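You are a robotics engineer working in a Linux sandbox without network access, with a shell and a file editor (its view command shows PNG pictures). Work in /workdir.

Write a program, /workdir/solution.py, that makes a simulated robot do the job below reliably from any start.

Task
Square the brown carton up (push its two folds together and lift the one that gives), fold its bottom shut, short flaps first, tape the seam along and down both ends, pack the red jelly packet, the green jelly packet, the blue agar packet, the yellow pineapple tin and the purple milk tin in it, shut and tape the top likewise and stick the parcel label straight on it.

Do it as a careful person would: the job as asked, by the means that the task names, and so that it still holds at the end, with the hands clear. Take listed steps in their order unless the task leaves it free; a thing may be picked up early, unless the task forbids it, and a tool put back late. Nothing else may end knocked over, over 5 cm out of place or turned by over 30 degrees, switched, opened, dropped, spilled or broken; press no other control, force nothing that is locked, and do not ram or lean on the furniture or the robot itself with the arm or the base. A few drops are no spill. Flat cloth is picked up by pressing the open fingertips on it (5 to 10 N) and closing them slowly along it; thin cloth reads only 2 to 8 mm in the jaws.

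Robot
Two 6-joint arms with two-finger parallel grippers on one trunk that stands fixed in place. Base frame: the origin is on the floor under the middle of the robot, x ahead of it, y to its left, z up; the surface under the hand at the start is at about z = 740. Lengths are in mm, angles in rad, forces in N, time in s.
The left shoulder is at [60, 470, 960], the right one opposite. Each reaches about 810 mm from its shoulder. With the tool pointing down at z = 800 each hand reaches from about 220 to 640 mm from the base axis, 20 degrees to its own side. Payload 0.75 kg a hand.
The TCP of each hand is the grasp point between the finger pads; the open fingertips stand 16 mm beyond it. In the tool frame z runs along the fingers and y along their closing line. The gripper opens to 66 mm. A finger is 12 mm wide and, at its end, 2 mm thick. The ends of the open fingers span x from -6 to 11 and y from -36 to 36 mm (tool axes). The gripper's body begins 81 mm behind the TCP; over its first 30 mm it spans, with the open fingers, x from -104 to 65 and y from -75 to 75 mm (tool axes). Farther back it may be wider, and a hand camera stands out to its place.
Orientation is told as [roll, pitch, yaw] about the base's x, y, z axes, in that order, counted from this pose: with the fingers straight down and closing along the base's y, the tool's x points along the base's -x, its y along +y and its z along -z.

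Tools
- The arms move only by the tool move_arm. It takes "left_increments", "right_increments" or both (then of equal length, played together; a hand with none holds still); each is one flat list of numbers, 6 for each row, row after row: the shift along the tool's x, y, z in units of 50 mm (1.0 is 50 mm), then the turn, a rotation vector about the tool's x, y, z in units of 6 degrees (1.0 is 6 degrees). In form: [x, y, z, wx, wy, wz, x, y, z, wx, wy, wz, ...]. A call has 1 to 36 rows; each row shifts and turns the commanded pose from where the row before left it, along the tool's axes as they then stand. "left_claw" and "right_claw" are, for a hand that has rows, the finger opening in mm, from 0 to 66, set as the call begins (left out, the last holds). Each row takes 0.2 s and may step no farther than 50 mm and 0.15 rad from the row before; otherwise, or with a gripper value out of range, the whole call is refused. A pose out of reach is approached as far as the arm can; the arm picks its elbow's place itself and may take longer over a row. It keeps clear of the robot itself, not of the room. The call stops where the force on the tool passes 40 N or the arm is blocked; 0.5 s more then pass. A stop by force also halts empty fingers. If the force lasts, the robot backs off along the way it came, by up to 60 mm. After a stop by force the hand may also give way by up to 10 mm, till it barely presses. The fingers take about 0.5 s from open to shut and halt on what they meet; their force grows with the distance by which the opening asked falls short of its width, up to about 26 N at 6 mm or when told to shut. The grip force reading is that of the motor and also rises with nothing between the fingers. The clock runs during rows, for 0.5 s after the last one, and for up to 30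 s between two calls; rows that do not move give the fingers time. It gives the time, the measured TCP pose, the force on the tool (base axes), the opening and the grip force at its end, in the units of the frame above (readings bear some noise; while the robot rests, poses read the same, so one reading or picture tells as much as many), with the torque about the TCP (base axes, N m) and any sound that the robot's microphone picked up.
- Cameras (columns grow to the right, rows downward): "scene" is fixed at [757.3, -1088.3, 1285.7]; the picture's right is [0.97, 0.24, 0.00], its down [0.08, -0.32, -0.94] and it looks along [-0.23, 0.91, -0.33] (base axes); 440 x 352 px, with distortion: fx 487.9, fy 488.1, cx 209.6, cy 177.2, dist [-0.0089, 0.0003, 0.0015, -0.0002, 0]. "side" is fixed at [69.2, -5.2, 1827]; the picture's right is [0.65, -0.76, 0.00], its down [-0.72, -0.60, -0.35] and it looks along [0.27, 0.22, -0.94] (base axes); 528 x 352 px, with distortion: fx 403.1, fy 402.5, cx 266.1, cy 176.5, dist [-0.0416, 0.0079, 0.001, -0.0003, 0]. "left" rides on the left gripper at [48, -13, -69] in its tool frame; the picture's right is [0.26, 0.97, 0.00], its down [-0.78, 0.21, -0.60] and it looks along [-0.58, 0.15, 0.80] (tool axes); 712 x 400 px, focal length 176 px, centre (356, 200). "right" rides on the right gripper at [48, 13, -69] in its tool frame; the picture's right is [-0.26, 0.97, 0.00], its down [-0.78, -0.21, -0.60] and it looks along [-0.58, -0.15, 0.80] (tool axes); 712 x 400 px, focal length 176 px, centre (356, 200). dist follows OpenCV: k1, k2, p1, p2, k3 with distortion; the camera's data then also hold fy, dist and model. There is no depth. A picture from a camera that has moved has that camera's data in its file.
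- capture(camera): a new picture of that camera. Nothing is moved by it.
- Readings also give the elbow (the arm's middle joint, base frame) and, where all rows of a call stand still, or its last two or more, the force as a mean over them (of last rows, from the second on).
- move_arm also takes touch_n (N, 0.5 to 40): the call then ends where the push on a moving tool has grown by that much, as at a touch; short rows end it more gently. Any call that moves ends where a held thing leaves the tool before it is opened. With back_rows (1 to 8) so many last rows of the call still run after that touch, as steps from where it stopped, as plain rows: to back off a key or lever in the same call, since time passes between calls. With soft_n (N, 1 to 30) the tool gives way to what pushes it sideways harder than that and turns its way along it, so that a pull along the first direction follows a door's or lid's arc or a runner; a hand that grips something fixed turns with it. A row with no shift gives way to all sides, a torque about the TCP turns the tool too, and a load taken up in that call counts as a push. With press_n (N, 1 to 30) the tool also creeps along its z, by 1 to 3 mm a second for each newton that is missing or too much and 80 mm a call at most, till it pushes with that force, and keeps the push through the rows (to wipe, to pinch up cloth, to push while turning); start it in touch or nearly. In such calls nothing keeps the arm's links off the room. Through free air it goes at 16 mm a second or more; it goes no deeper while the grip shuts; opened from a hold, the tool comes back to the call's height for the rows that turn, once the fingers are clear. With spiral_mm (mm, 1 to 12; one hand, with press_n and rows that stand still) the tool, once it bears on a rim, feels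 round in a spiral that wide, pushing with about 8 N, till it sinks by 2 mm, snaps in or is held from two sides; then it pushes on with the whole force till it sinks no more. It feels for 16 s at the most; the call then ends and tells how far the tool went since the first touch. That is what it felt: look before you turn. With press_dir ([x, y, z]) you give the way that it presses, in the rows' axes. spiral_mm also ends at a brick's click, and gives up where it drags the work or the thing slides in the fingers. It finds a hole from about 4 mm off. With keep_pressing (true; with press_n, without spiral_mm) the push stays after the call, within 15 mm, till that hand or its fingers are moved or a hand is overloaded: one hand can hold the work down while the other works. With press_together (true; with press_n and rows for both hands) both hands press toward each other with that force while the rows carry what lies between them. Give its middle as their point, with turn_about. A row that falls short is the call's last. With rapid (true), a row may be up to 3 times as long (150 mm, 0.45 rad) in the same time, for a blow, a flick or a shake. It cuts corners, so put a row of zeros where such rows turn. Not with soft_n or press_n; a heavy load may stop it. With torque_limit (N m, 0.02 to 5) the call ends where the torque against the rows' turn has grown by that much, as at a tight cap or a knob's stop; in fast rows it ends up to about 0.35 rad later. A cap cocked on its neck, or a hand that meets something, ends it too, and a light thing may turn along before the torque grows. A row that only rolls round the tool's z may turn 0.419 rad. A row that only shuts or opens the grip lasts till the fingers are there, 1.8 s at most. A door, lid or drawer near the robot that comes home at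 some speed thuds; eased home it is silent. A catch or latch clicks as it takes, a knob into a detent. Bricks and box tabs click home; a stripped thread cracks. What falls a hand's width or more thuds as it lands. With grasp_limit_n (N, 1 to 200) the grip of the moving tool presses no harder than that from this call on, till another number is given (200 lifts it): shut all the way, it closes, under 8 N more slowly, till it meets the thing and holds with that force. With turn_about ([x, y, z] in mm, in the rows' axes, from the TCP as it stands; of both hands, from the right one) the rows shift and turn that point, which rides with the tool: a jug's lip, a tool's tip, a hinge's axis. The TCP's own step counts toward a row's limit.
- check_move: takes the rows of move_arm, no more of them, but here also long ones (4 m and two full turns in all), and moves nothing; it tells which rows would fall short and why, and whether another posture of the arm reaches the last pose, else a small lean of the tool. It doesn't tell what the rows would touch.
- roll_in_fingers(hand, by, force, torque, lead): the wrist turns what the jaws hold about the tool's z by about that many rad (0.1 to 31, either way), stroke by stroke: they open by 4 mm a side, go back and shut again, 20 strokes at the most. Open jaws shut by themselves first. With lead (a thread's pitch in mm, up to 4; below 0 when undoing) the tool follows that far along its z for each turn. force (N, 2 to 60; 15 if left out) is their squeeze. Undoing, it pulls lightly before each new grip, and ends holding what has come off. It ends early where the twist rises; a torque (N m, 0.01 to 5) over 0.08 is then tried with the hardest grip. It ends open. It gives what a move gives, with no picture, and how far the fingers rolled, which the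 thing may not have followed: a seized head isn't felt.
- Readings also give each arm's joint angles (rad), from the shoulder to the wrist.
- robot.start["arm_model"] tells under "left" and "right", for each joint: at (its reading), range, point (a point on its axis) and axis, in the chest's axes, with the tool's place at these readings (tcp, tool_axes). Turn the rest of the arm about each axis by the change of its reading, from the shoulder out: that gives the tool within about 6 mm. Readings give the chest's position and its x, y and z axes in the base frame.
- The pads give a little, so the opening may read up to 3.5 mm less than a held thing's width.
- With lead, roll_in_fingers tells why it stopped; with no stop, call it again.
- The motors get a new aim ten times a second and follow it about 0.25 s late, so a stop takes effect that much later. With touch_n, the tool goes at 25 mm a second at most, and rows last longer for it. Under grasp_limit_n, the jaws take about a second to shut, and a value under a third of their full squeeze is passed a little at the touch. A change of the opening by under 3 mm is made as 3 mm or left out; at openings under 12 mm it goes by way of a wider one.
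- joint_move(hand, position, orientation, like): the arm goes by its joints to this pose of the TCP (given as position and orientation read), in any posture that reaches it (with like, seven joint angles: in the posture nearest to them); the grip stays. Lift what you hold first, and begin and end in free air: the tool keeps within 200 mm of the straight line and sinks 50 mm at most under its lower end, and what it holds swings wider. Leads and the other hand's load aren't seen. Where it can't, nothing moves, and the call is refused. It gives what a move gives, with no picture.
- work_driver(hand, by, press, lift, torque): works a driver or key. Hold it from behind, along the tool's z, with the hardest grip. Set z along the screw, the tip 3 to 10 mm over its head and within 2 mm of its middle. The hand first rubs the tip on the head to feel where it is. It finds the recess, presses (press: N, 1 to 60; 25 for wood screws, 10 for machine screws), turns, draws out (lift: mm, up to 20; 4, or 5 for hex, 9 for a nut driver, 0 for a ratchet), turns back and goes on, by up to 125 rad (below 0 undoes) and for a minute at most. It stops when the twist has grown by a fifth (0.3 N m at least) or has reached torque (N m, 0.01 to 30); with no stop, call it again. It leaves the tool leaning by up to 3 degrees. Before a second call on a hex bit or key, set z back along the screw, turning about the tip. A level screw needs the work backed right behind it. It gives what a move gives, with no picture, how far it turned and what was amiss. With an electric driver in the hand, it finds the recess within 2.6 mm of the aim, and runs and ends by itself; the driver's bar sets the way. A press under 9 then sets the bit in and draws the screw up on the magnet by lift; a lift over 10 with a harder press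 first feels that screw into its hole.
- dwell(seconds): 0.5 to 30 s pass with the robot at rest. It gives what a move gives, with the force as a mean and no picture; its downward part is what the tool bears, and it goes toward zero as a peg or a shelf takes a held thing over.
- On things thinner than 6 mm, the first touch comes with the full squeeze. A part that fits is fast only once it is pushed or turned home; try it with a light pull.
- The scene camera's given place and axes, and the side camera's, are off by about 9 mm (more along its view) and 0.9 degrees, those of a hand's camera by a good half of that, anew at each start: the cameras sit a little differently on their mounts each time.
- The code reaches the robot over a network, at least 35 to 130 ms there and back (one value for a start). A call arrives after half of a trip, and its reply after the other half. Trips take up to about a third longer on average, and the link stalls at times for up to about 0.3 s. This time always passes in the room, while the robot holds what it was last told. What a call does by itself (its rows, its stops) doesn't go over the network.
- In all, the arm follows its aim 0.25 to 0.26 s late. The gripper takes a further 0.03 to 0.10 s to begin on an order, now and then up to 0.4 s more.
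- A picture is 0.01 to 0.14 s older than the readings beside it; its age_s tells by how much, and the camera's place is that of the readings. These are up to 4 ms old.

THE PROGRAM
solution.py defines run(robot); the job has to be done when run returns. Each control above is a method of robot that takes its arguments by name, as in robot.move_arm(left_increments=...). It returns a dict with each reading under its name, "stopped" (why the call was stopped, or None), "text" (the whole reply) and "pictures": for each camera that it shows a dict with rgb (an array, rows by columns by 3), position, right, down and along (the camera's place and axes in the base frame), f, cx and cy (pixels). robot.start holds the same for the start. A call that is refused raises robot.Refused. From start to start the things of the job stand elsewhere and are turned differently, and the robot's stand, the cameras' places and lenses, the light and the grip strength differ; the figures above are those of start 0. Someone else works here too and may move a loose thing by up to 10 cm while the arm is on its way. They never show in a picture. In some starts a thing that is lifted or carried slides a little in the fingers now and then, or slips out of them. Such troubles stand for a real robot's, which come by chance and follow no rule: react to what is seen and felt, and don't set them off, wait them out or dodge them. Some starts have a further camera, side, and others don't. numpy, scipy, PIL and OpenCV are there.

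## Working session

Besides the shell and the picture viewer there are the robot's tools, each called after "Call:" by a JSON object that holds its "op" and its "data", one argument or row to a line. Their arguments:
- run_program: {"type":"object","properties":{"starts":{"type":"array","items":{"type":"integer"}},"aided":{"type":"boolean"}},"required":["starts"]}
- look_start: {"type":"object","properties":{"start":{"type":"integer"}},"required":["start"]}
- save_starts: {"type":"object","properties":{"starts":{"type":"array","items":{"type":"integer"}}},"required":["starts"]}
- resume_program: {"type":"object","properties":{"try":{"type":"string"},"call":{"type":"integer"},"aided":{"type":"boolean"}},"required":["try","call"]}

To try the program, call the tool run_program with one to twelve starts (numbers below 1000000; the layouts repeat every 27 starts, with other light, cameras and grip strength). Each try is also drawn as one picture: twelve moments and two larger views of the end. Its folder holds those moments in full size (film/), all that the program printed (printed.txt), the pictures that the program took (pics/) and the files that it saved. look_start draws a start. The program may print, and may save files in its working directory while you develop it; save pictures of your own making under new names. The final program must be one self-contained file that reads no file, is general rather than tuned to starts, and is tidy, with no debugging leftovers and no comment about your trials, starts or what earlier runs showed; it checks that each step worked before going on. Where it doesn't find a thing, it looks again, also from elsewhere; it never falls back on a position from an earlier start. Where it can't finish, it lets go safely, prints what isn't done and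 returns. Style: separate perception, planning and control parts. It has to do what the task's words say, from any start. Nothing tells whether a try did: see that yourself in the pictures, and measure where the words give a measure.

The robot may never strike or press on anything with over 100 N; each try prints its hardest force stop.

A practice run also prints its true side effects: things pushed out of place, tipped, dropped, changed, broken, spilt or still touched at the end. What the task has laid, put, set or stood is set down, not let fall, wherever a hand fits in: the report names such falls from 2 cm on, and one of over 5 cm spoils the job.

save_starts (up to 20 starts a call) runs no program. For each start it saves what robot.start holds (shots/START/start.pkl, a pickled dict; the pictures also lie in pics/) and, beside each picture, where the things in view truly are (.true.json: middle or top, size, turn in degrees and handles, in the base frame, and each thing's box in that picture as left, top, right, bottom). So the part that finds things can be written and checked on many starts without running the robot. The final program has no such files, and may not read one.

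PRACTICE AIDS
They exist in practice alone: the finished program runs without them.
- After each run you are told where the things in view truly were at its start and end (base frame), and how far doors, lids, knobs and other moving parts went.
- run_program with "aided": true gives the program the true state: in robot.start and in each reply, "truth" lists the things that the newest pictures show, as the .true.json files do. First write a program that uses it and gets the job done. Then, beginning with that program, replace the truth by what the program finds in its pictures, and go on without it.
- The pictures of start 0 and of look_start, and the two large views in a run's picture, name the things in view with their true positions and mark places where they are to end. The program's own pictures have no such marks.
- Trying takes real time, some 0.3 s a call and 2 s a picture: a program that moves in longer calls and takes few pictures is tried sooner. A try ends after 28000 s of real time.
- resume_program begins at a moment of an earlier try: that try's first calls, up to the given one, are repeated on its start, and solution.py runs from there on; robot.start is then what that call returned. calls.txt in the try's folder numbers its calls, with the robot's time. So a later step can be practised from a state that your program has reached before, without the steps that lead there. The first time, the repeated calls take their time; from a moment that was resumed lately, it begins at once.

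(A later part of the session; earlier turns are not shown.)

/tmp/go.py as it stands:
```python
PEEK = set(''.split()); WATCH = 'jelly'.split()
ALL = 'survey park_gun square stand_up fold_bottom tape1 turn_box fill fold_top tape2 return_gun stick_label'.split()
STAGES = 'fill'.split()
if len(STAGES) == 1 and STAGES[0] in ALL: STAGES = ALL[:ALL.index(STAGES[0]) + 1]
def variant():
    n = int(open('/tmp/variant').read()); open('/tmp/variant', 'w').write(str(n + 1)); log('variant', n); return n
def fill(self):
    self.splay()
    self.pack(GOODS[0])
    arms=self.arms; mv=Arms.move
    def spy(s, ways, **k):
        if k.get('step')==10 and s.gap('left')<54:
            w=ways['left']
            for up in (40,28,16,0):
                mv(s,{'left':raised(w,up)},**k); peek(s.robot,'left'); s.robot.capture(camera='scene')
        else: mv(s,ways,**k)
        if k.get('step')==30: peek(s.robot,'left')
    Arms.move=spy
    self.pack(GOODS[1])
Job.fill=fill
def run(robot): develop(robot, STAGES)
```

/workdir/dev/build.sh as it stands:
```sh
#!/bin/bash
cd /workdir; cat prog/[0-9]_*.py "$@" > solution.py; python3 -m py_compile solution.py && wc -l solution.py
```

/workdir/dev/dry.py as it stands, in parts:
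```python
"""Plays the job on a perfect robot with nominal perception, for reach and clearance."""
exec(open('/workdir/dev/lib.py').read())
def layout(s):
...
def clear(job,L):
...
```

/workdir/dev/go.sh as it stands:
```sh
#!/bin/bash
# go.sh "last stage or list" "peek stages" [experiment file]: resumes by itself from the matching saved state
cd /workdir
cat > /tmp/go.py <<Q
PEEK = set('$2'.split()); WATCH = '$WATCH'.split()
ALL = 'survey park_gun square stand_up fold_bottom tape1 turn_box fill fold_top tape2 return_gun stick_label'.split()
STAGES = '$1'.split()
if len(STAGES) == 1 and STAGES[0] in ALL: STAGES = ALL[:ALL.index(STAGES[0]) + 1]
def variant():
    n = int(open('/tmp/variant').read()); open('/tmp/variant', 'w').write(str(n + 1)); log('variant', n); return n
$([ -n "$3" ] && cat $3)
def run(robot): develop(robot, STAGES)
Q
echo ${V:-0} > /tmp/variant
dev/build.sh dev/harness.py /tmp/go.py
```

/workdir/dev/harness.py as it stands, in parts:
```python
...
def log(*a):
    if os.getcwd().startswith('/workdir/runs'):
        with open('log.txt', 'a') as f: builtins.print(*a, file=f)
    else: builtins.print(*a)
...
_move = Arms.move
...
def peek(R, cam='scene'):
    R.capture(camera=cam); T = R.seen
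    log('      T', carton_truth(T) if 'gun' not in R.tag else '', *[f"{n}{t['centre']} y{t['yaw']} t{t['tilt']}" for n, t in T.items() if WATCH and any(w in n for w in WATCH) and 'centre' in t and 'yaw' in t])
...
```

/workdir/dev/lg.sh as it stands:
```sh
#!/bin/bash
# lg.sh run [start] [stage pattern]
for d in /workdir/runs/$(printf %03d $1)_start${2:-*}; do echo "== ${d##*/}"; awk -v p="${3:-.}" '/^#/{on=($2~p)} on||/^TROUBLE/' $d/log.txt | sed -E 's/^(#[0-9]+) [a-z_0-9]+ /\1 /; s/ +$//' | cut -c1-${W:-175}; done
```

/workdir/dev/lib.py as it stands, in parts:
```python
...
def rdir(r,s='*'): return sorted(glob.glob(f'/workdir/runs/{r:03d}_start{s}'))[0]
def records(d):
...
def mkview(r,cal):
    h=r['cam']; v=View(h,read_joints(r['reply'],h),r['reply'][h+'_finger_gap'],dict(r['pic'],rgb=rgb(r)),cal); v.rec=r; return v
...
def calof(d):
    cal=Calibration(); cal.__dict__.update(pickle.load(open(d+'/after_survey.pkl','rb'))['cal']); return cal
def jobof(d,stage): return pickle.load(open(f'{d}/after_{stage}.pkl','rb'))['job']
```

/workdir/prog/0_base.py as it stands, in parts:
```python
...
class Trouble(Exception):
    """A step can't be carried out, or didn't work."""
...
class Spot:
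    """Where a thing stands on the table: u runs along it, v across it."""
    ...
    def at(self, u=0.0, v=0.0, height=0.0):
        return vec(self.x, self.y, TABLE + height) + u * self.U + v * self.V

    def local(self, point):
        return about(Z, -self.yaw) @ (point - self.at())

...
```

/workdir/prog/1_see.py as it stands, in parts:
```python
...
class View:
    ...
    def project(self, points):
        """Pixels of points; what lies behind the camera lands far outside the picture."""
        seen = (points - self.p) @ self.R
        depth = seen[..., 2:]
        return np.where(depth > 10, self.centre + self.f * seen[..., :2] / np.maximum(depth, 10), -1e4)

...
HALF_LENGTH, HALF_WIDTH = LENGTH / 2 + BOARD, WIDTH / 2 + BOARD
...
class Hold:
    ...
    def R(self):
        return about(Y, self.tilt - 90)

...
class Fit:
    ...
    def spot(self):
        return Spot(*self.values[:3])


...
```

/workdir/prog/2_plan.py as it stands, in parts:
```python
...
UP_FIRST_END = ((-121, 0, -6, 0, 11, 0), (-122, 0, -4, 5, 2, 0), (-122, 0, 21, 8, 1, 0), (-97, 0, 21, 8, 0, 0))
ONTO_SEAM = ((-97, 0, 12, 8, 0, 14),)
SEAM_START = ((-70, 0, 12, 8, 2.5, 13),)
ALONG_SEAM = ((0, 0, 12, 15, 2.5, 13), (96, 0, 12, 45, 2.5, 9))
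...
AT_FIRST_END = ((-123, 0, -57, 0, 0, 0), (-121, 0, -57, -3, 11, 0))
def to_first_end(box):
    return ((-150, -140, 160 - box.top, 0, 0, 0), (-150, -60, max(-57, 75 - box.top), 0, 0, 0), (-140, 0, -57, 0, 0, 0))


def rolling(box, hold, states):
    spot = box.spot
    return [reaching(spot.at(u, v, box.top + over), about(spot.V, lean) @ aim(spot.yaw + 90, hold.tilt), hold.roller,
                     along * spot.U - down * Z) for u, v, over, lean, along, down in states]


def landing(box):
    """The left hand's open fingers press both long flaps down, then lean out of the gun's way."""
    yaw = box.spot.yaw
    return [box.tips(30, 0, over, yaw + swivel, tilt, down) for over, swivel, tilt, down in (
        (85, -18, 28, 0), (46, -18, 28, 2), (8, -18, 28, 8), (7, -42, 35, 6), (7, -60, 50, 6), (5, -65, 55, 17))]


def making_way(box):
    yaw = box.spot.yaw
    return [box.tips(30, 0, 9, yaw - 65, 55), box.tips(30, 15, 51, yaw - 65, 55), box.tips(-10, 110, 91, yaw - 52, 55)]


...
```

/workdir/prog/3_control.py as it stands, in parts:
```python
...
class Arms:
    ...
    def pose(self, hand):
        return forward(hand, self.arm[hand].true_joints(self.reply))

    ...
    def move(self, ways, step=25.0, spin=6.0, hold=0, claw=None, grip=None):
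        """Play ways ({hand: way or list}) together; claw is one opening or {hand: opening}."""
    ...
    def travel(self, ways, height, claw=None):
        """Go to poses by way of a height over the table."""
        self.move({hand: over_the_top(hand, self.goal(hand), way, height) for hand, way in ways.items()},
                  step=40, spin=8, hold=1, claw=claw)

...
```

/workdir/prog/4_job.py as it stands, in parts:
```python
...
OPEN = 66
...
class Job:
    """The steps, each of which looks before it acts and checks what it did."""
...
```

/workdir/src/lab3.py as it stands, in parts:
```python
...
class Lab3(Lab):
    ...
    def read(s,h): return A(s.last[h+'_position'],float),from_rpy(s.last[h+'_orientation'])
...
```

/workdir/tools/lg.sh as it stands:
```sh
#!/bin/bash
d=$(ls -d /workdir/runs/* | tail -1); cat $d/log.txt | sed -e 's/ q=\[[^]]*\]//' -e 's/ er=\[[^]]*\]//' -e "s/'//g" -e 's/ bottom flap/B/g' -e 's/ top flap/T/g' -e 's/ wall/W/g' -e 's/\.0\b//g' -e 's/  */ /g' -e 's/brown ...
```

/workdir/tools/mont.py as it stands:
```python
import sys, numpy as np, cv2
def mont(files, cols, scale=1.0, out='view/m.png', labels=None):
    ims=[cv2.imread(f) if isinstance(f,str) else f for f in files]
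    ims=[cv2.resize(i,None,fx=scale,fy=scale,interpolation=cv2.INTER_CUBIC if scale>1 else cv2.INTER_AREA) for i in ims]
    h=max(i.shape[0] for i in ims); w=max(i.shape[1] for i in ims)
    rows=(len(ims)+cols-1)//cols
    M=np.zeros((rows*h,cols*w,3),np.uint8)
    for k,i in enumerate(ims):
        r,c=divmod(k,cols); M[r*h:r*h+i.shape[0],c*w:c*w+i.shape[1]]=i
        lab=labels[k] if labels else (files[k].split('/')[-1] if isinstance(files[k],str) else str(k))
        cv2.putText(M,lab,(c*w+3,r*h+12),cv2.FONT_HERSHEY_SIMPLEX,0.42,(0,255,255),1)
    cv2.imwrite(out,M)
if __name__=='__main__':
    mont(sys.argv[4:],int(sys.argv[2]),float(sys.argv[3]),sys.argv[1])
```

Call:
{"op": "resume_program", "data": {
  "try": "097_start141",
  "call": 257,
  "aided": true
}}

```text
start 141: the program ran to its end; ended at 727 s after 48 calls; force stops 0; side effects: none; picture: runs/098_start141/film.png
truly, at the start (base frame, mm): brown carton middle [436.0, 23.0, 742.0], turned -77.0 degrees; red jelly packet middle [348.0, 277.0, 755.0], turned -92.0 degrees; brown carton inside top [397.0, 14.0, 818.0], turned -77.0 degrees; green jelly packet middle [415.0, 260.0, 755.0], turned -90.0 degrees; blue agar packet middle [434.0, 402.0, 752.0], turned -75.0 degrees; yellow pineapple tin middle [314.0, 392.0, 758.0], turned -85.0 degrees; purple milk tin middle [379.0, -428.0, 757.0], turned -95.0 degrees; parcel label middle [555.0, 304.0, 815.0], turned -66.0 degrees; brown carton left bottom flap middle [351.0, 34.0, 748.0], turned to 0.0 degrees (shut 90.0, open 0.0); brown carton front bottom flap middle [354.0, 4.0, 742.0], turned to 0.0 degrees (shut 90.0, open 0.0); label feeder middle [579.0, 314.0, 777.0], turned -66.0 degrees; brown carton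 back bottom flap middle [387.0, -142.0, 751.0], turned to 0.0 degrees (shut 90.0, open 0.0); brown carton left wall middle [429.0, 52.0, 748.0], turned to 2.0 degrees (shut 90.0, open 0.0); brown carton right bottom flap middle [398.0, -171.0, 744.0], turned to -0.0 degrees (shut 90.0, open 0.0); brown carton back wall middle [469.0, -124.0, 751.0], turned to 178.0 degrees (shut 90.0, open 0.0); brown carton left top flap middle [507.0, 70.0, 748.0], turned to 0.0 degrees (shut 90.0, open 0.0)
truly, at the end (base frame, mm): brown carton middle [469.0, 20.0, 787.0], turned -38.0 degrees; red jelly packet middle [504.0, -41.0, 766.0], turned -38.0 degrees; brown carton inside top [421.0, -40.0, 748.0], turned -38.0 degrees; green jelly packet middle [408.0, -9.0, 762.0], turned 103.0 degrees; blue agar packet middle [434.0, 402.0, 752.0], turned -75.0 degrees; yellow pineapple tin middle [314.0, 392.0, 758.0], turned -85.0 degrees; purple milk tin middle [379.0, -428.0, 757.0], turned -95.0 degrees; parcel label middle [555.0, 304.0, 815.0], turned -66.0 degrees; brown carton left top flap middle [321.0, 37.0, 860.0], turned to -36.4 degrees (shut 90.0, open 0.0); brown carton front top flap middle [483.0, 38.0, 864.0], turned to -35.9 degrees (shut 90.0, open 0.0); brown carton left wall middle [340.0, 24.0, 787.0], turned to 87.4 degrees (shut 90.0, open 0.0); brown carton back top flap middle [364.0, -123.0, 863.0], turned to -39.1 degrees (shut 90.0, open 0.0); brown carton left bottom flap middle [371.0, 2.0, 746.0], turned to 90.0 degrees (shut 90.0, open 0.0); brown carton front bottom flap middle [445.0, -10.0, 742.0], turned to 90.3 degrees (shut 90.0, open 0.0); brown carton back wall middle [379.0, -104.0, 787.0], turned to 92.6 degrees (shut 90.0, open 0.0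); brown carton right top flap middle [528.0, -122.0, 859.0], turned to -39.0 degrees (shut 90.0, open 0.0)
truly, parts that move: brown carton left bottom flap turns from 90 (shut) to 0 (open) degrees: 0 at the start, -1.2 to 172 on the way, 90 at the end; brown carton front bottom flap turns from 90 (shut) to 0 (open) degrees: 0 at the start, -1.5 to 90.6 on the way, 90.3 at the end; brown carton back bottom flap turns from 90 (shut) to 0 (open) degrees: 0 at the start, -1 to 90.8 on the way, 90.2 at the end; brown carton left wall turns from 90 (shut) to 0 (open) degrees: 2 at the start, 2 to 135 on the way, 87.4 at the end; brown carton right bottom flap turns from 90 (shut) to 0 (open) degrees: -0 at the start, -2 to 172 on the way, 95.4 at the end; brown carton back wall turns from 90 (shut) to 0 (open) degrees: 178 at the start, 45 to 178 on the way, 92.6 at the end; brown carton left top flap turns from 90 (shut) to 0 (open) degrees: 0 at the start, -73 to 0 on the way, -36.4 at the end; brown carton right top flap turns from 90 (shut) to 0 (open) degrees: -0 at the start, -77.2 to -0 on the way, -39 at the end
fill 305;
```

```bash
cd /workdir && W=190 dev/lg.sh 98 141 | sed -n '22,60p'; cat > /tmp/t1.py <<'E'
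exec(open('/workdir/dev/lib.py').read())
ims=[]
d=rdir(98,141)
for r in records(d):
    if r['n']>284 and r['cam']=='left':
        im=cv2.imread(r['file'])[:260,150:560].copy(); cv2.putText(im,f"{r['n']}",(5,20),0,0.6,(255,255,255),2); ims.append(im)
ims=ims[:9]
ims+= [ims[0]*0]*(-len(ims)%3)
cv2.imwrite('view/m.png',np.vstack([np.hstack(ims[i:i+3]) for i in range(0,len(ims),3)]))
E
python3 /tmp/t1.py
```

```text
   fit card [407  11 -50  92 -39 -40 -36 -36] m0.99 n152 s0.6
#280 l [419 306 845] e[1 2 1] F[2 0 5] g66/0
   fit green [418 261 -90] m0.87 n98 s0.5
#282 r [416 -379 1061] e[-4 -1 -5] F[3 0 0] g66/0
#283 l [419 235 820] e[1 0 3] F[0 -1 8] g62/0
#284 l [418 262 771] e[1 1 2] F[2 -2 3] g62/0
#285 l [418 263 769] e[1 2 0] F[4 -3 3] g50/9
#286 l [417 238 955] e[-1 0 0] F[0 0 -5] g50/9
      T [463.0, 26.0, 787.0] y-24 t90 sh ? b:90,?,?,98 t:-35,?,-39,-36 red jelly packet[512.0, -26.0, 767.0] y-24.0 t6 green jelly packet[414.0, 235.0, 942.0] y-90.0 t0
#288 l [433 -53 845] e[6 1 10] F[3 0 10] g50/9
      T [458.0, -21.0, 787.0] y-20 t90 sh ? b:90,96,90,98 t:-51,?,?,-36 red jelly packet[510.0, -69.0, 767.0] y-20.0 t6 green jelly packet[425.0, -55.0, 832.0] y130.0 t15
#290 l [427 -54 829] e[0 -1 4] F[1 -2 3] g50/9
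      T [460.0, -14.0, 786.0] y-20 t81 sh ? b:90,96,90,98 t:-42,?,?,-36 red jelly packet[512.0, -64.0, 771.0] y-21.0 t11 green jelly packet[419.0, -55.0, 816.0] y130.0 t15
#293 l [427 -54 816] e[-1 -1 3] F[-1 0 3] g50/9
      T [462.0, -8.0, 785.0] y-20 t73 sh ? b:90,96,90,97 t:-36,?,?,-36 red jelly packet[513.0, -60.0, 773.0] y-22.0 t18 green jelly packet[419.0, -55.0, 803.0] y130.0 t15
#296 l [427 -55 805] e[-1 -1 4] F[-1 0 4] g50/9
      T [464.0, -5.0, 784.0] y-20 t69 sh ? b:90,96,90,95 t:-36,?,?,-36 red jelly packet[514.0, -58.0, 774.0] y-22.0 t22 green jelly packet[419.0, -56.0, 792.0] y129.0 t15
#299 l [429 -56 799] e[1 -3 14] F[-1 2 11] g50/9
      T [464.0, -5.0, 784.0] y-20 t69 sh 87 b:90,96,90,91 t:-49,?,?,? red jelly packet[514.0, -58.0, 774.0] y-22.0 t22 green jelly packet[420.0, -58.0, 786.0] y129.0 t15
#302 l [427 -55 793] e[0 -2 8] F[1 0 9] g56/0
#303 l [426 -53 932] e[-1 0 2] F[1 0 -4] g56/0
#304 l [366 128 1010] e[-3 0 3] F[7 -6 2] g66/0
   fit card [426 -40 -38  92 -38 -40 -36 -36] m0.94 n170 s0.7
DONE fill 305 [469.0, 20.0, 787.0] y-38 t90 sh 87 b:90,96,90,90 t:-36,-39,-39,-36
```

View /workdir/view/m.png

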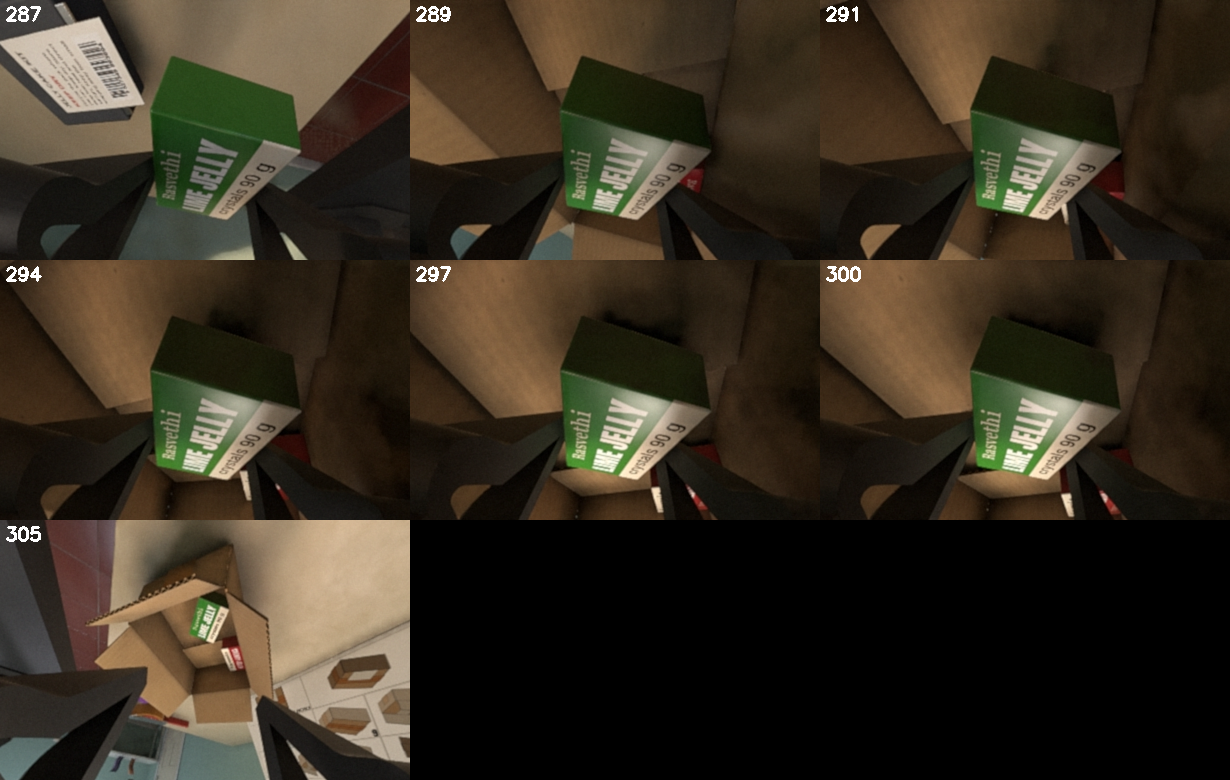

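```bash
cd /workdir && for s in 135 136 137 138 141 145 146 148 156 161; do for st in tape1 tape2; do echo -n "$s $st: "; W=200 dev/lg.sh 97 $s $st | awk '/fit (taped )?card/&&!on{on=1;k=0;next} on&&/^#/{k++; if(k>=4&&k<=15){s=$0; sub(/.*\/[0-9]+ */,"",s); gsub(/, /,"+",s); printf "%s|", s}}'; echo; done; done; ls exp x src tools dev; grep -rl "snap" runs/*/log.txt | head -30
```

```text
135 tape1: |rip+rip|rip|rip||rip|||||snap||
135 tape2: rip|rip+snap+rip+rip|rip|rip||rip|||snap+rip|rip+rip|snap||
136 tape1: |rip+rip|rip|rip||rip|||rip||snap||
136 tape2: rip|rip+snap+rip+rip|rip|rip||rip|||snap+rip|rip|snap||
137 tape1: |rip+rip|rip|rip||rip|||||snap||
137 tape2: rip|rip+snap+rip+rip|rip|rip||rip|||snap+rip|rip+rip|snap||
138 tape1: |rip+rip|rip|rip||rip|||||snap||
138 tape2: rip|rip+snap+rip+rip+rip||rip||rip|||rip+snap+rip||snap||
141 tape1: |rip|||||||||||
141 tape2: STOP stopped in row 4 (right hand): the force on the tool passed its limit at 40 N (the readings are from after the||||||||||||
145 tape1: |rip|rip|rip||rip|||||snap||
145 tape2: rip|rip+snap+rip|rip|rip||rip|||rip||snap||
146 tape1: |rip+rip|rip|rip||rip|||||snap||
146 tape2: rip|rip+snap+rip+rip|rip|rip||rip|||snap+rip||snap||
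148 tape1: |rip+rip|rip|rip||rip|||||snap||
148 tape2: rip|rip+snap+rip+rip|rip|rip||rip|||rip||snap||
156 tape1: |rip|rip|rip||rip|||||snap||
156 tape2: rip|rip+snap+rip+rip|rip|rip||rip|||snap+rip|rip|snap||
161 tape1: |rip|rip|rip||rip|||||snap||
161 tape2: rip|rip+snap+rip+rip|rip|rip||rip|||rip||snap||
dev:
build.sh
dry.py
dryjob.py
go.sh
harness.py
lg.sh
lib.py
survey.py
x.sh

exp:
cal.py
e1.py
e2.py
e3.py
e4.py
e5.py
e6.py
e7.py
e8.py
f1.py
f2.py
f3.py
f4.py
f5.py
f6.py
f7.py
f8.py
f9.py
g1.py
g10.py
g11.py
g12.py
g13.py
g14.py
g15.py
g16.py
g17.py
g18.py
g2.py
g3.py
g4.py
g5.py
g6.py
g7.py
g8.py
g9.py
gun.py
h1.py
h2.py
h3.py
h4.py
l1.py
l2.py
l3.py
l4.py
p1.py
p2.py
p3.py
p4.py
p5.py
p6.py
p7.py
t1.py
t2.py
t3.py
t4.py

src:
kin.py
lab.py
lab2.py
lab3.py
lead.py

tools:
ana.py
calfit.py
fric.py
k.py
lg.sh
lg2.sh
lg3.sh
lr.py
lv.py
mk.sh
mk3.sh
mont.py
pnp.py
reach.py
rect.py
v.py
vs.py

x:
s1.py
s2.py
runs/039_start7/log.txt
runs/041_start7/log.txt
runs/042_start7/log.txt
runs/046_start7/log.txt
runs/048_start7/log.txt
runs/050_start7/log.txt
runs/051_start7/log.txt
runs/052_start7/log.txt
runs/053_start7/log.txt
runs/067_start7/log.txt
runs/068_start7/log.txt
runs/094_start42/log.txt
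runs/095_start42/log.txt
runs/096_start100/log.txt
runs/096_start106/log.txt
runs/096_start112/log.txt
runs/096_start117/log.txt
runs/096_start122/log.txt
runs/096_start128/log.txt
runs/097_start135/log.txt
runs/097_start136/log.txt
runs/097_start137/log.txt
runs/097_start138/log.txt
runs/097_start141/log.txt
runs/097_start143/log.txt
runs/097_start145/log.txt
runs/097_start146/log.txt
runs/097_start147/log.txt
runs/097_start148/log.txt
runs/097_start156/log.txt
```

```bash
cd /workdir && cat > /tmp/t1.py <<'E'
exec(open('/workdir/dev/lib.py').read())
ims=[]
for s in (137,145,146):
  d=rdir(97,s); cal=calof(d); R=records(d)
  for tag in ('tape1','tape2'):
    rs=[r for r in R if r['tag']==tag][-2:]
    b=jobof(d,tag)['box']; spot=Spot(*b[1][0][1]); top=b[1][1]+47
    for r,e in zip(rs,(-1,1)):
        v=mkview(r,cal); c=v.project(spot.at(e*HALF_LENGTH,0,top-10)).astype(int)
        im=cv2.imread(r['file']); im=cv2.copyMakeBorder(im,60,60,60,60,0)[c[1]:c[1]+110,c[0]+5:c[0]+115]
        im=cv2.resize(im,None,fx=2.8,fy=2.8,interpolation=cv2.INTER_CUBIC); im=cv2.convertScaleAbs(im,alpha=1.4)
        cv2.putText(im,f"{s} {tag} {e}",(5,20),0,0.6,(255,255,255),2); ims.append(im)
cv2.imwrite('view/m.png',np.vstack([np.hstack(ims[i:i+4]) for i in range(0,len(ims),4)]))
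E
python3 /tmp/t1.py; grep -h "snap" runs/039_start7/log.txt runs/05[0-3]_start7/log.txt runs/06[78]_start7/log.txt | cut -c1-220 | head -20
```

```text
#119  r p=[ 418  -29 1157] e=[-4.1 -1.   5.4] er=[ 1.  -0.9  0. ] F=[-4 -6 -4] g=22/27 q=[0.99, 0.14, 1.84, 0.5, -0.61, -0.8]  heard:snap
#125  r p=[ 618 -238  989] e=[-2.9  1.4  3.1] er=[-0.2 -1.3  0.6] F=[13  0 -9] g=22/28 q=[0.08, 0.75, 1.33, 1.72, 1.28, -0.58]  heard:snap
#136  r p=[ 618 -238  990] e=[-2.7  1.3  4. ] er=[-0.3 -1.2  0.5] F=[14  1 -9] g=22/28 q=[0.08, 0.74, 1.33, 1.72, 1.27, -0.58]  heard:snap
#147  r p=[ 617 -237  990] e=[-3.9  2.4  3.8] er=[-0.4 -1.5  0.6] F=[12  1 -9] g=22/27 q=[0.08, 0.74, 1.34, 1.72, 1.27, -0.58]  heard:snap
#132  r p=[ 582 -195 1052] e=[-4.8  0.3 -3.1] er=[-2.  -3.4  1.1] F=[-9 -1 -2] g=23/27 q=[0.21, 0.45, 1.43, 1.39, 0.98, -0.67]  heard:snap
#136  r p=[ 542 -142 1046] e=[-16.3  17.1   4.1] er=[2.5 3.  0.3] F=[ 7  2 -5] g=22/26 q=[0.4, 0.32, 1.54, 1.14, 0.7, -0.62]  heard:snap
#123  r p=[ 377   71 1137] e=[  7.  -10.1   5.1] er=[-1.5 -2.7  0.2] F=[ 4  8 13] g=22/27 q=[1.14, 0.43, 0.99, -0.44, 0.86, 0.66]  heard:snap, rip
#144  r p=[ 513 -270 1147] e=[-3.1 -2.7 -0.9] er=[-0.  -0.6  0.4] F=[ 6  1 -5] g=23/26 q=[0.15, 0.03, 1.57, 0.92, 0.98, -0.58]  heard:snap
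#312  r p=[ 325  113 1034] e=[ 18.7 -11.5  -1.4] er=[-2.9 -3.5  0.5] F=[ -4   8 -10] g=24/27 q=[1.27, 0.55, 1.1, -0.6, 0.81, 0.72]  heard:rip, snap, rip, rip
#332  r p=[ 625 -195  886] e=[-2.5  3.4  1.4] er=[-0.  -0.1  0.7] F=[-7 -7  0] g=23/28 q=[0.15, 0.99, 1.06, 1.46, 1.23, -0.73]  heard:rip, snap, rip
#336  r p=[ 537 -249 1074] e=[-1.  -0.   2.6] er=[-0.1 -0.8  0.3] F=[ 9  2 -4] g=23/27 q=[0.17, 0.22, 1.53, 0.97, 1.01, -0.76]  heard:snap
#318  r p=[ 319  120 1005] e=[ 19.3 -11.6  -1.4] er=[-2.9 -3.2  0.2] F=[ -3   8 -10] g=25/27 q=[1.3, 0.6, 1.11, -0.68, 0.8, 0.79]  heard:snap, rip
roller [-121.1   -0.4  792.7] 2.7866311199157634 snap, rip
```

View /workdir/view/m.png

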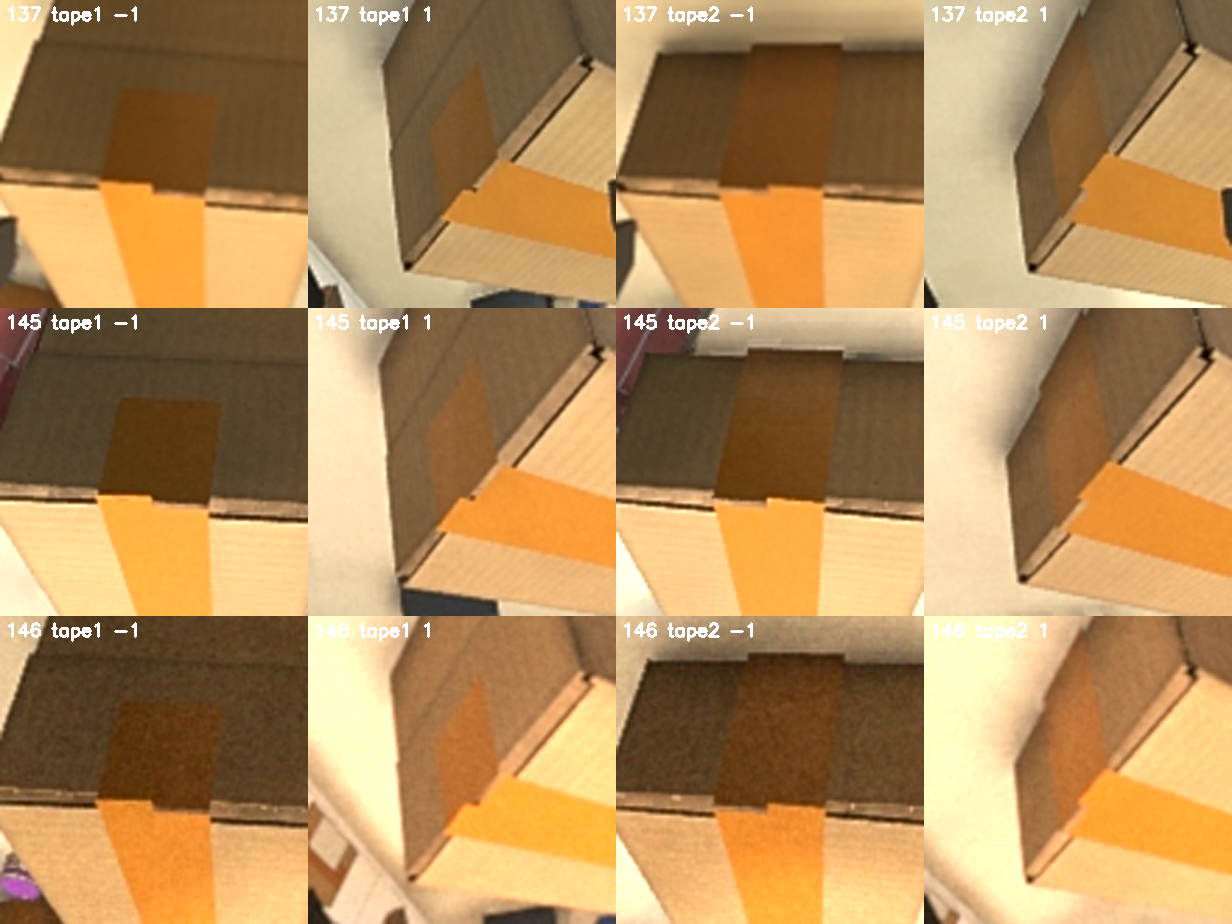

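```bash
cd /workdir && cat > /tmp/x1.py <<'E'
def draw_tape(self):
    arms, box = self.arms, self.box
    def roll(states, **options):
        arms.move({'right': rolling(box, self.hold, states)}, **options)
        P=arms.pose('right'); log('    roller', box.spot.local(P.p+P.R@self.hold.roller)-[0,0,box.top])
        peek(arms.robot,'right'); arms.robot.capture(camera='left')
    arms.travel({'left': landing(box)[0]}, box.top + 100, claw=OPEN)
    arms.move({'left': landing(box)[1:]}, step=6, spin=3.5)
    roll(to_first_end(box))
    roll(AT_FIRST_END, step=5, hold=3)
    for s in UP_FIRST_END: roll([s], step=6)
    roll(ONTO_SEAM, step=4, hold=2)
    roll(SEAM_START, step=7)
    arms.move({'left': making_way(box)}, step=10)
    roll(ALONG_SEAM, step=7)
    raise Trouble('end')
Job.draw_tape=draw_tape
E
WATCH="gun" dev/go.sh tape1 "" /tmp/x1.py
```

```text
2342 solution.py
```

Call:
{"op": "resume_program", "data": {
  "try": "097_start141",
  "call": 109,
  "aided": true
}}

```text
start 141: the program ran to its end; ended at 309 s after 45 calls; force stops 0; side effects: pc gun is still touched; picture: runs/099_start141/film.png
truly, at the start (base frame, mm): brown carton middle [436.0, 23.0, 742.0], turned -77.0 degrees; red jelly packet middle [348.0, 277.0, 755.0], turned -92.0 degrees; brown carton inside top [397.0, 14.0, 818.0], turned -77.0 degrees; green jelly packet middle [415.0, 260.0, 755.0], turned -90.0 degrees; blue agar packet middle [434.0, 402.0, 752.0], turned -75.0 degrees; yellow pineapple tin middle [314.0, 392.0, 758.0], turned -85.0 degrees; purple milk tin middle [379.0, -428.0, 757.0], turned -95.0 degrees; parcel label middle [555.0, 304.0, 815.0], turned -66.0 degrees; brown carton left bottom flap middle [351.0, 34.0, 748.0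], turned to 0.0 degrees (shut 90.0, open 0.0); brown carton front bottom flap middle [354.0, 4.0, 742.0], turned to 0.0 degrees (shut 90.0, open 0.0); label feeder middle [579.0, 314.0, 777.0], turned -66.0 degrees; brown carton back bottom flap middle [387.0, -142.0, 751.0], turned to 0.0 degrees (shut 90.0, open 0.0); brown carton left wall middle [429.0, 52.0, 748.0], turned to 2.0 degrees (shut 90.0, open 0.0); brown carton right bottom flap middle [398.0, -171.0, 744.0], turned to -0.0 degrees (shut 90.0, open 0.0); brown carton back wall middle [469.0, -124.0, 751.0], turned to 178.0 degrees (shut 90.0, open 0.0); brown carton left top flap middle [507.0, 70.0, 748.0], turned to 0.0 degrees (shut 90.0, open 0.0)
truly, at the end (base frame, mm): brown carton middle [345.0, -49.0, 861.0], turned -47.0 degrees; red jelly packet middle [348.0, 277.0, 755.0], turned -92.0 degrees; brown carton inside top [401.0, 4.0, 901.0], turned -47.0 degrees; green jelly packet middle [415.0, 260.0, 755.0], turned -90.0 degrees; blue agar packet middle [434.0, 402.0, 752.0], turned -75.0 degrees; yellow pineapple tin middle [314.0, 392.0, 758.0], turned -85.0 degrees; purple milk tin middle [379.0, -428.0, 757.0], turned -95.0 degrees; parcel label middle [555.0, 304.0, 815.0], turned -66.0 degrees; red tape gun middle [520.0, -119.0, 1049.0], turned 132.0 degrees; brown carton back bottom flap middle [434.0, 26.0, 907.0], turned to 90.6 degrees (shut 90.0, open 0.0); brown carton back wall middle [461.0, 52.0, 861.0], turned to 92.6 degrees (shut 90.0, open 0.0); brown carton left bottom flap middle [355.0, 51.0, 898.0], turned to 98.2 degrees (shut 90.0, open 0.0); brown carton right bottom flap middle [452.0, -47.0, 897.0], turned to 99.8 degrees (shut 90.0, open 0.0); brown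 carton front bottom flap middle [373.0, -22.0, 907.0], turned to 90.5 degrees (shut 90.0, open 0.0); brown carton left wall middle [330.0, 79.0, 861.0], turned to 87.4 degrees (shut 90.0, open 0.0); brown carton right wall middle [477.0, -76.0, 861.0], turned to 87.4 degrees (shut 90.0, open 0.0)
truly, parts that move: brown carton left bottom flap turns from 90 (shut) to 0 (open) degrees: 0 at the start, -1.2 to 172 on the way, 98.2 at the end; brown carton front bottom flap turns from 90 (shut) to 0 (open) degrees: 0 at the start, -1.5 to 90.6 on the way, 90.5 at the end; brown carton back bottom flap turns from 90 (shut) to 0 (open) degrees: 0 at the start, -1 to 90.6 on the way, 90.6 at the end; brown carton left wall turns from 90 (shut) to 0 (open) degrees: 2 at the start, 2 to 135 on the way, 87.4 at the end; brown carton right bottom flap turns from 90 (shut) to 0 (open) degrees: -0 at the start, -2 to 172 on the way, 99.8 at the end; brown carton back wall turns from 90 (shut) to 0 (open) degrees: 178 at the start, 45 to 178 on the way, 92.6 at the end; brown carton left top flap turns from 90 (shut) to 0 (open) degrees: 0 at the start, 0 to 0 on the way, 0 at the end; brown carton right top flap turns from 90 (shut) to 0 (open) degrees: -0 at the start, -0 to -0 on the way, -0 at the end
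TROUBLE tape1 Trouble('end')
```

```bash
cd /workdir && W=200 dev/lg.sh 99 141 | sed -n '12,60p'; cat > /tmp/t1.py <<'E'
exec(open('/workdir/dev/lib.py').read())
ims=[]
d=rdir(99,141)
for r in records(d):
    if r['n']>125 and r['cam']=='right':
        im=cv2.imread(r['file'])[:260,150:560].copy(); cv2.putText(im,f"{r['n']}",(5,20),0,0.6,(255,255,255),2); ims.append(im)
ims=ims[:9]
ims+= [ims[0]*0]*(-len(ims)%3)
cv2.imwrite('view/m.png',np.vstack([np.hstack(ims[i:i+3]) for i in range(0,len(ims),3)]))
E
python3 /tmp/t1.py
```

```text
#119 l [360 -24 1076] e[0 -1 2] F[-5 8 -2] g66/0
   fit gun [52 48 37] m0.88 n96 s0.8
#121 l [371 124 1073] e[3 1 -1] F[7 -7 2] g66/0
   fit card [406   3 -46  87  52  88  51  84] m0.97 n237 s0.8
#123 l [423 -12 1004] e[0 0 -4] F[-7 9 -4] g66/0
#124 l [432 -6 923] e[0 1 0] F[-8 5 20] g66/0
#125 r [293 129 1059] e[2 -3 3] F[-2 -13 -7] g22/25
    roller [-136.5    0.7  -54.3]
      T [347.0, -47.0, 861.0] y-47 t90 sh ? b:90,100,91,98 t:?,?,1,? red tape gun[281.0, 140.0, 998.0] y29.0 t89
#128 r [317 114 1055] e[21 -12 1] F[-5 -5 -7] g25/25
    roller [-84.8   7.3 -52.8]
      T [346.0, -48.0, 861.0] y-47 t90 sh ? b:90,100,91,98 t:?,?,1,? red tape gun[302.0, 126.0, 992.0] y154.0 t92
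#131 r [324 106 1101] e[21 -11 -6] F[-3 8 -10] g25/25 rip
    roller [-83.1   6.8  -9.1]
      T [346.0, -48.0, 861.0] y-47 t90 sh ? b:90,100,91,98 t:?,?,1,? red tape gun[308.0, 121.0, 1042.0] y148.0 t93
#134 r [321 102 1109] e[6 -3 -3] F[3 12 -3] g22/24
    roller [-111.5    2.5   -6.2]
      T [346.0, -48.0, 861.0] y-47 t90 sh ? b:90,100,91,98 t:?,?,1,? red tape gun[304.0, 118.0, 1046.0] y125.0 t89
#137 r [327 95 1134] e[4 -2 -3] F[1 4 -8] g22/23
    roller [-112.9    1.5   18.5]
      T [346.0, -48.0, 861.0] y-47 t90 sh ? b:90,100,91,98 t:?,?,1,? red tape gun[310.0, 111.0, 1071.0] y117.0 t88
#140 r [341 80 1135] e[1 0 -2] F[6 15 1] g22/22
    roller [-95.1   0.4  18.8]
      T [346.0, -48.0, 861.0] y-47 t90 sh ? b:90,100,91,98 t:?,?,1,? red tape gun[322.0, 96.0, 1071.0] y119.0 t88
#143 r [339 77 1130] e[-1 -2 2] F[2 8 14] g22/22 rip
    roller [-95.2  -0.9  14.1]
      T [346.0, -48.0, 861.0] y-47 t90 sh ? b:90,100,91,98 t:?,?,1,? red tape gun[321.0, 94.0, 1067.0] y116.0 t88
#146 r [361 55 1130] e[3 -5 3] F[1 8 12] g22/22 rip
    roller [-62.1   0.5  14.6]
      T [345.0, -49.0, 861.0] y-47 t90 sh 87 b:90,100,91,98 t:?,?,?,? red tape gun[344.0, 71.0, 1067.0] y116.0 t88
#149 l [483 100 1011] e[2 0 3] F[13 -6 0] g66/0
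#151 r [564 -161 1080] e[ 4 -11 -9] F[-9 -2 0] g24/25 rip
    roller [114.5  -2.8  -2.5]
      T  y0 t sh ? b:90,100,91,98 t:?,?,-0,0 red tape gun[520.0, -119.0, 1049.0] y132.0 t90
TROUBLE tape1 Trouble('end')
      T [345.0, -49.0, 861.0] y-47 t90 sh 87 b:90,100,91,98 t:?,?,?,? red tape gun[520.0, -119.0, 1049.0] y132.0 t90
```

View /workdir/view/m.png

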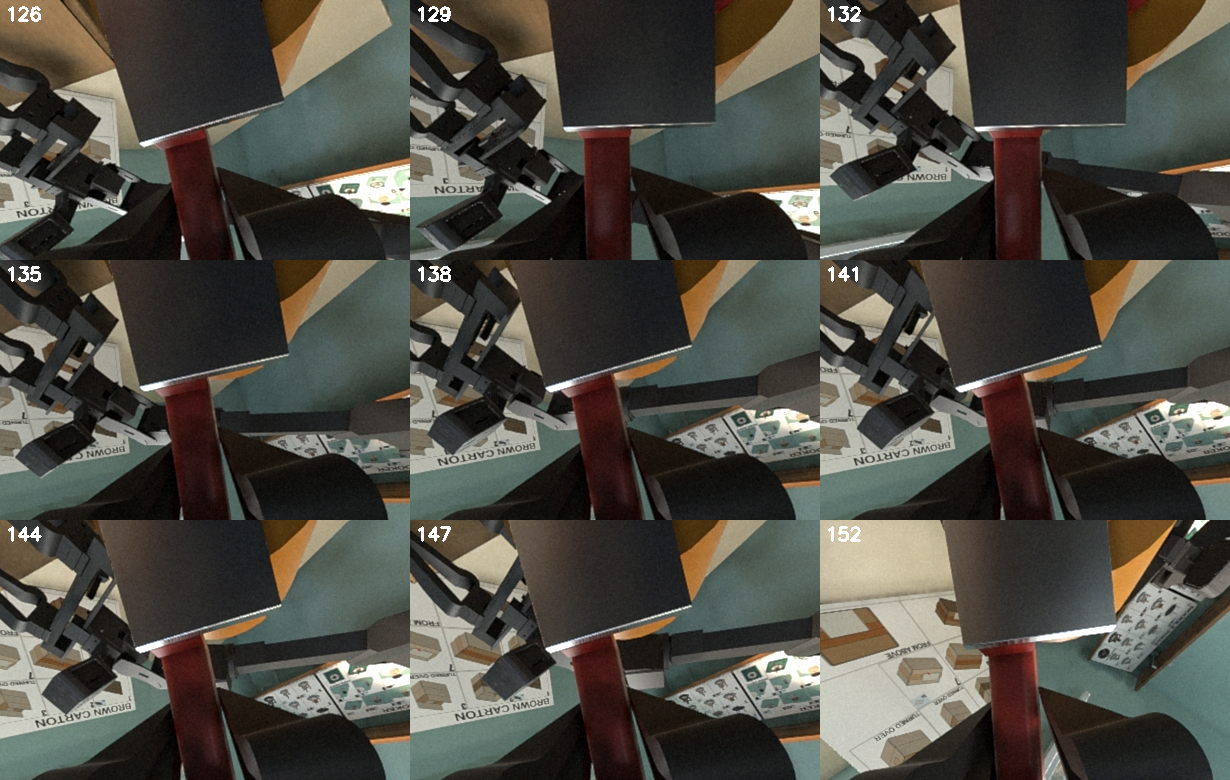

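```bash
cd /workdir && sed -i "s/r\['cam'\]=='right'/r['cam']=='left'/; s/\[:260,150:560\]/[:260,100:510]/" /tmp/t1.py && python3 /tmp/t1.py; head -40 exp/t4.py; ls -t exp | head -50 | tr '\n' ' '
```

```text
Z=A([0,0,1.])
def box(yaw): U=A([np.cos(yaw*D),np.sin(yaw*D),0]); return U,np.cross(Z,U)
def path(P): return {h:[p[h] for p in P] for h in SH}
def run(robot):
    L=resume(robot,22,53)
    U,V=box(-95); C0=A([443,22,740.])+10*U+78*Z
    def hands(C,yaw,a,t0=60,back=0,half=105):
        U,V=box(yaw); R=aim(yaw+90,t0-a); G=C+rv(-a*D*U)@(-102*V)
        return {h:(G-s*half*U-back*R[:,2],R) for h,s in (('left',1),('right',-1))}
    L.move(**path([hands(C0+Z*130-V*50,-95,0,30),hands(C0,-95,0,55,45),hands(C0,-95,0,60,25)]),left_claw=40,right_claw=40)
    L.move(**hands(C0,-95,0),step=10)
    L.move(**hands(C0,-95,0),left_claw=0,right_claw=0,hold=5,grasp_limit_n=12); L.look('scene')
    C1=A([392,-5,740+121.])
    def at(a):
        k=a/90; c=C0*(1-k)+C1*k; c[2]=740+121*np.sin(a*D)+77*np.cos(a*D)+15
        return hands(c,-95+10*k,a)
    L.move(**path([at(a) for a in range(0,91,10)]),step=15); L.look('scene')
    L.move(**hands(C1-Z*2,-85,90),step=5); L.look('scene')
    L.move(**hands(C1,-85,90),left_claw=20,right_claw=20,hold=4); L.look('scene')
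    L.move(**path([hands(C1,-85,90,t) for t in (80,100,110)])); L.look('scene')
    L.move(**hands(C1,-85,90,110),left_claw=0,right_claw=0,hold=5); L.look('scene')
    C2=A([410,0,861.])
    L.move(**path([hands(C1+Z*8,-85,90,110),hands(C2+Z*8,-60,90,110),hands(C2-Z*2,-60,90,110)]),step=10); L.look('scene')
    L.move(**hands(C2,-60,90,110),left_claw=30,right_claw=30,hold=4); L.look('scene')
    L.move(**hands(C2+Z*45,-60,90,110)); L.look('scene','left','right')
l4.py l3.py l2.py l1.py p7.py p6.py p5.py p4.py p3.py p2.py p1.py h4.py h3.py h2.py h1.py g18.py g17.py g16.py g15.py g14.py g13.py g12.py g11.py g10.py g9.py gun.py g8.py g7.py g5.py g6.py g4.py f9.py f8.py f7.py f6.py f5.py f4.py f3.py f2.py f1.py t4.py t3.py t2.py t1.py e8.py e7.py e6.py e5.py e4.py g3.py 
```

View /workdir/view/m.png

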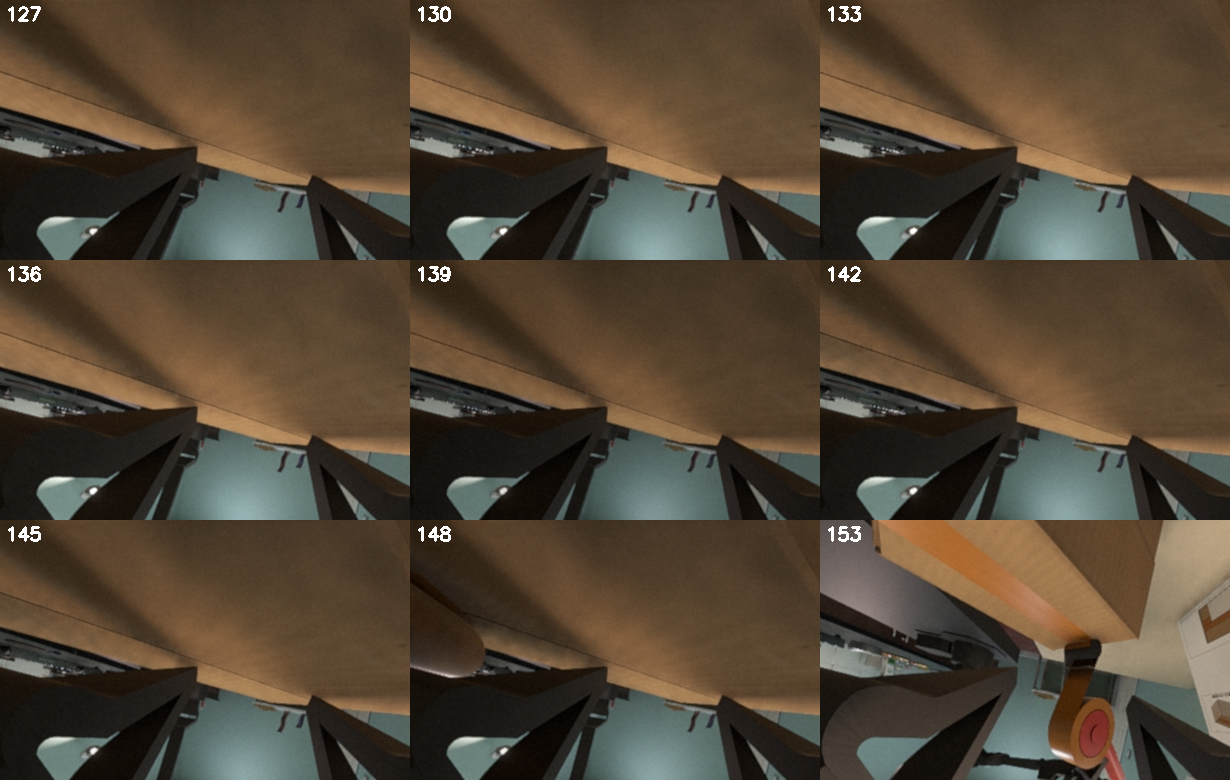

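```bash
cd /workdir && cat > /tmp/x1.py <<'E'
def draw_tape(self):
    arms, box = self.arms, self.box
    out=[]
    def roll(states, **options):
        _move(arms,{'right': rolling(box, self.hold, states)}, **options)
        P=arms.pose('right'); out.append(str(np.round(box.spot.local(P.p+P.R@self.hold.roller)-[0,0,box.top]).astype(int)[::2])+str(arms.reply.get('heard') or ''))
    arms.travel({'left': landing(box)[0]}, box.top + 100, claw=OPEN)
    arms.move({'left': landing(box)[1:]}, step=6, spin=3.5)
    roll(to_first_end(box))
    for k in range(10):
        out.clear()
        roll(AT_FIRST_END, step=5, hold=3)
        roll(UP_FIRST_END, step=6)
        roll(ONTO_SEAM, step=4, hold=2)
        roll(SEAM_START, step=7)
        roll([(-80,0,40,8,0,0),(-150,-60,40,0,0,0),(-150,-60,-57,0,0,0),(-140,0,-57,0,0,0)])
        log(k,*out)
    raise Trouble('end')
Job.draw_tape=draw_tape
E
WATCH="gun" dev/go.sh tape1 "" /tmp/x1.py
```

```text
2344 solution.py
```

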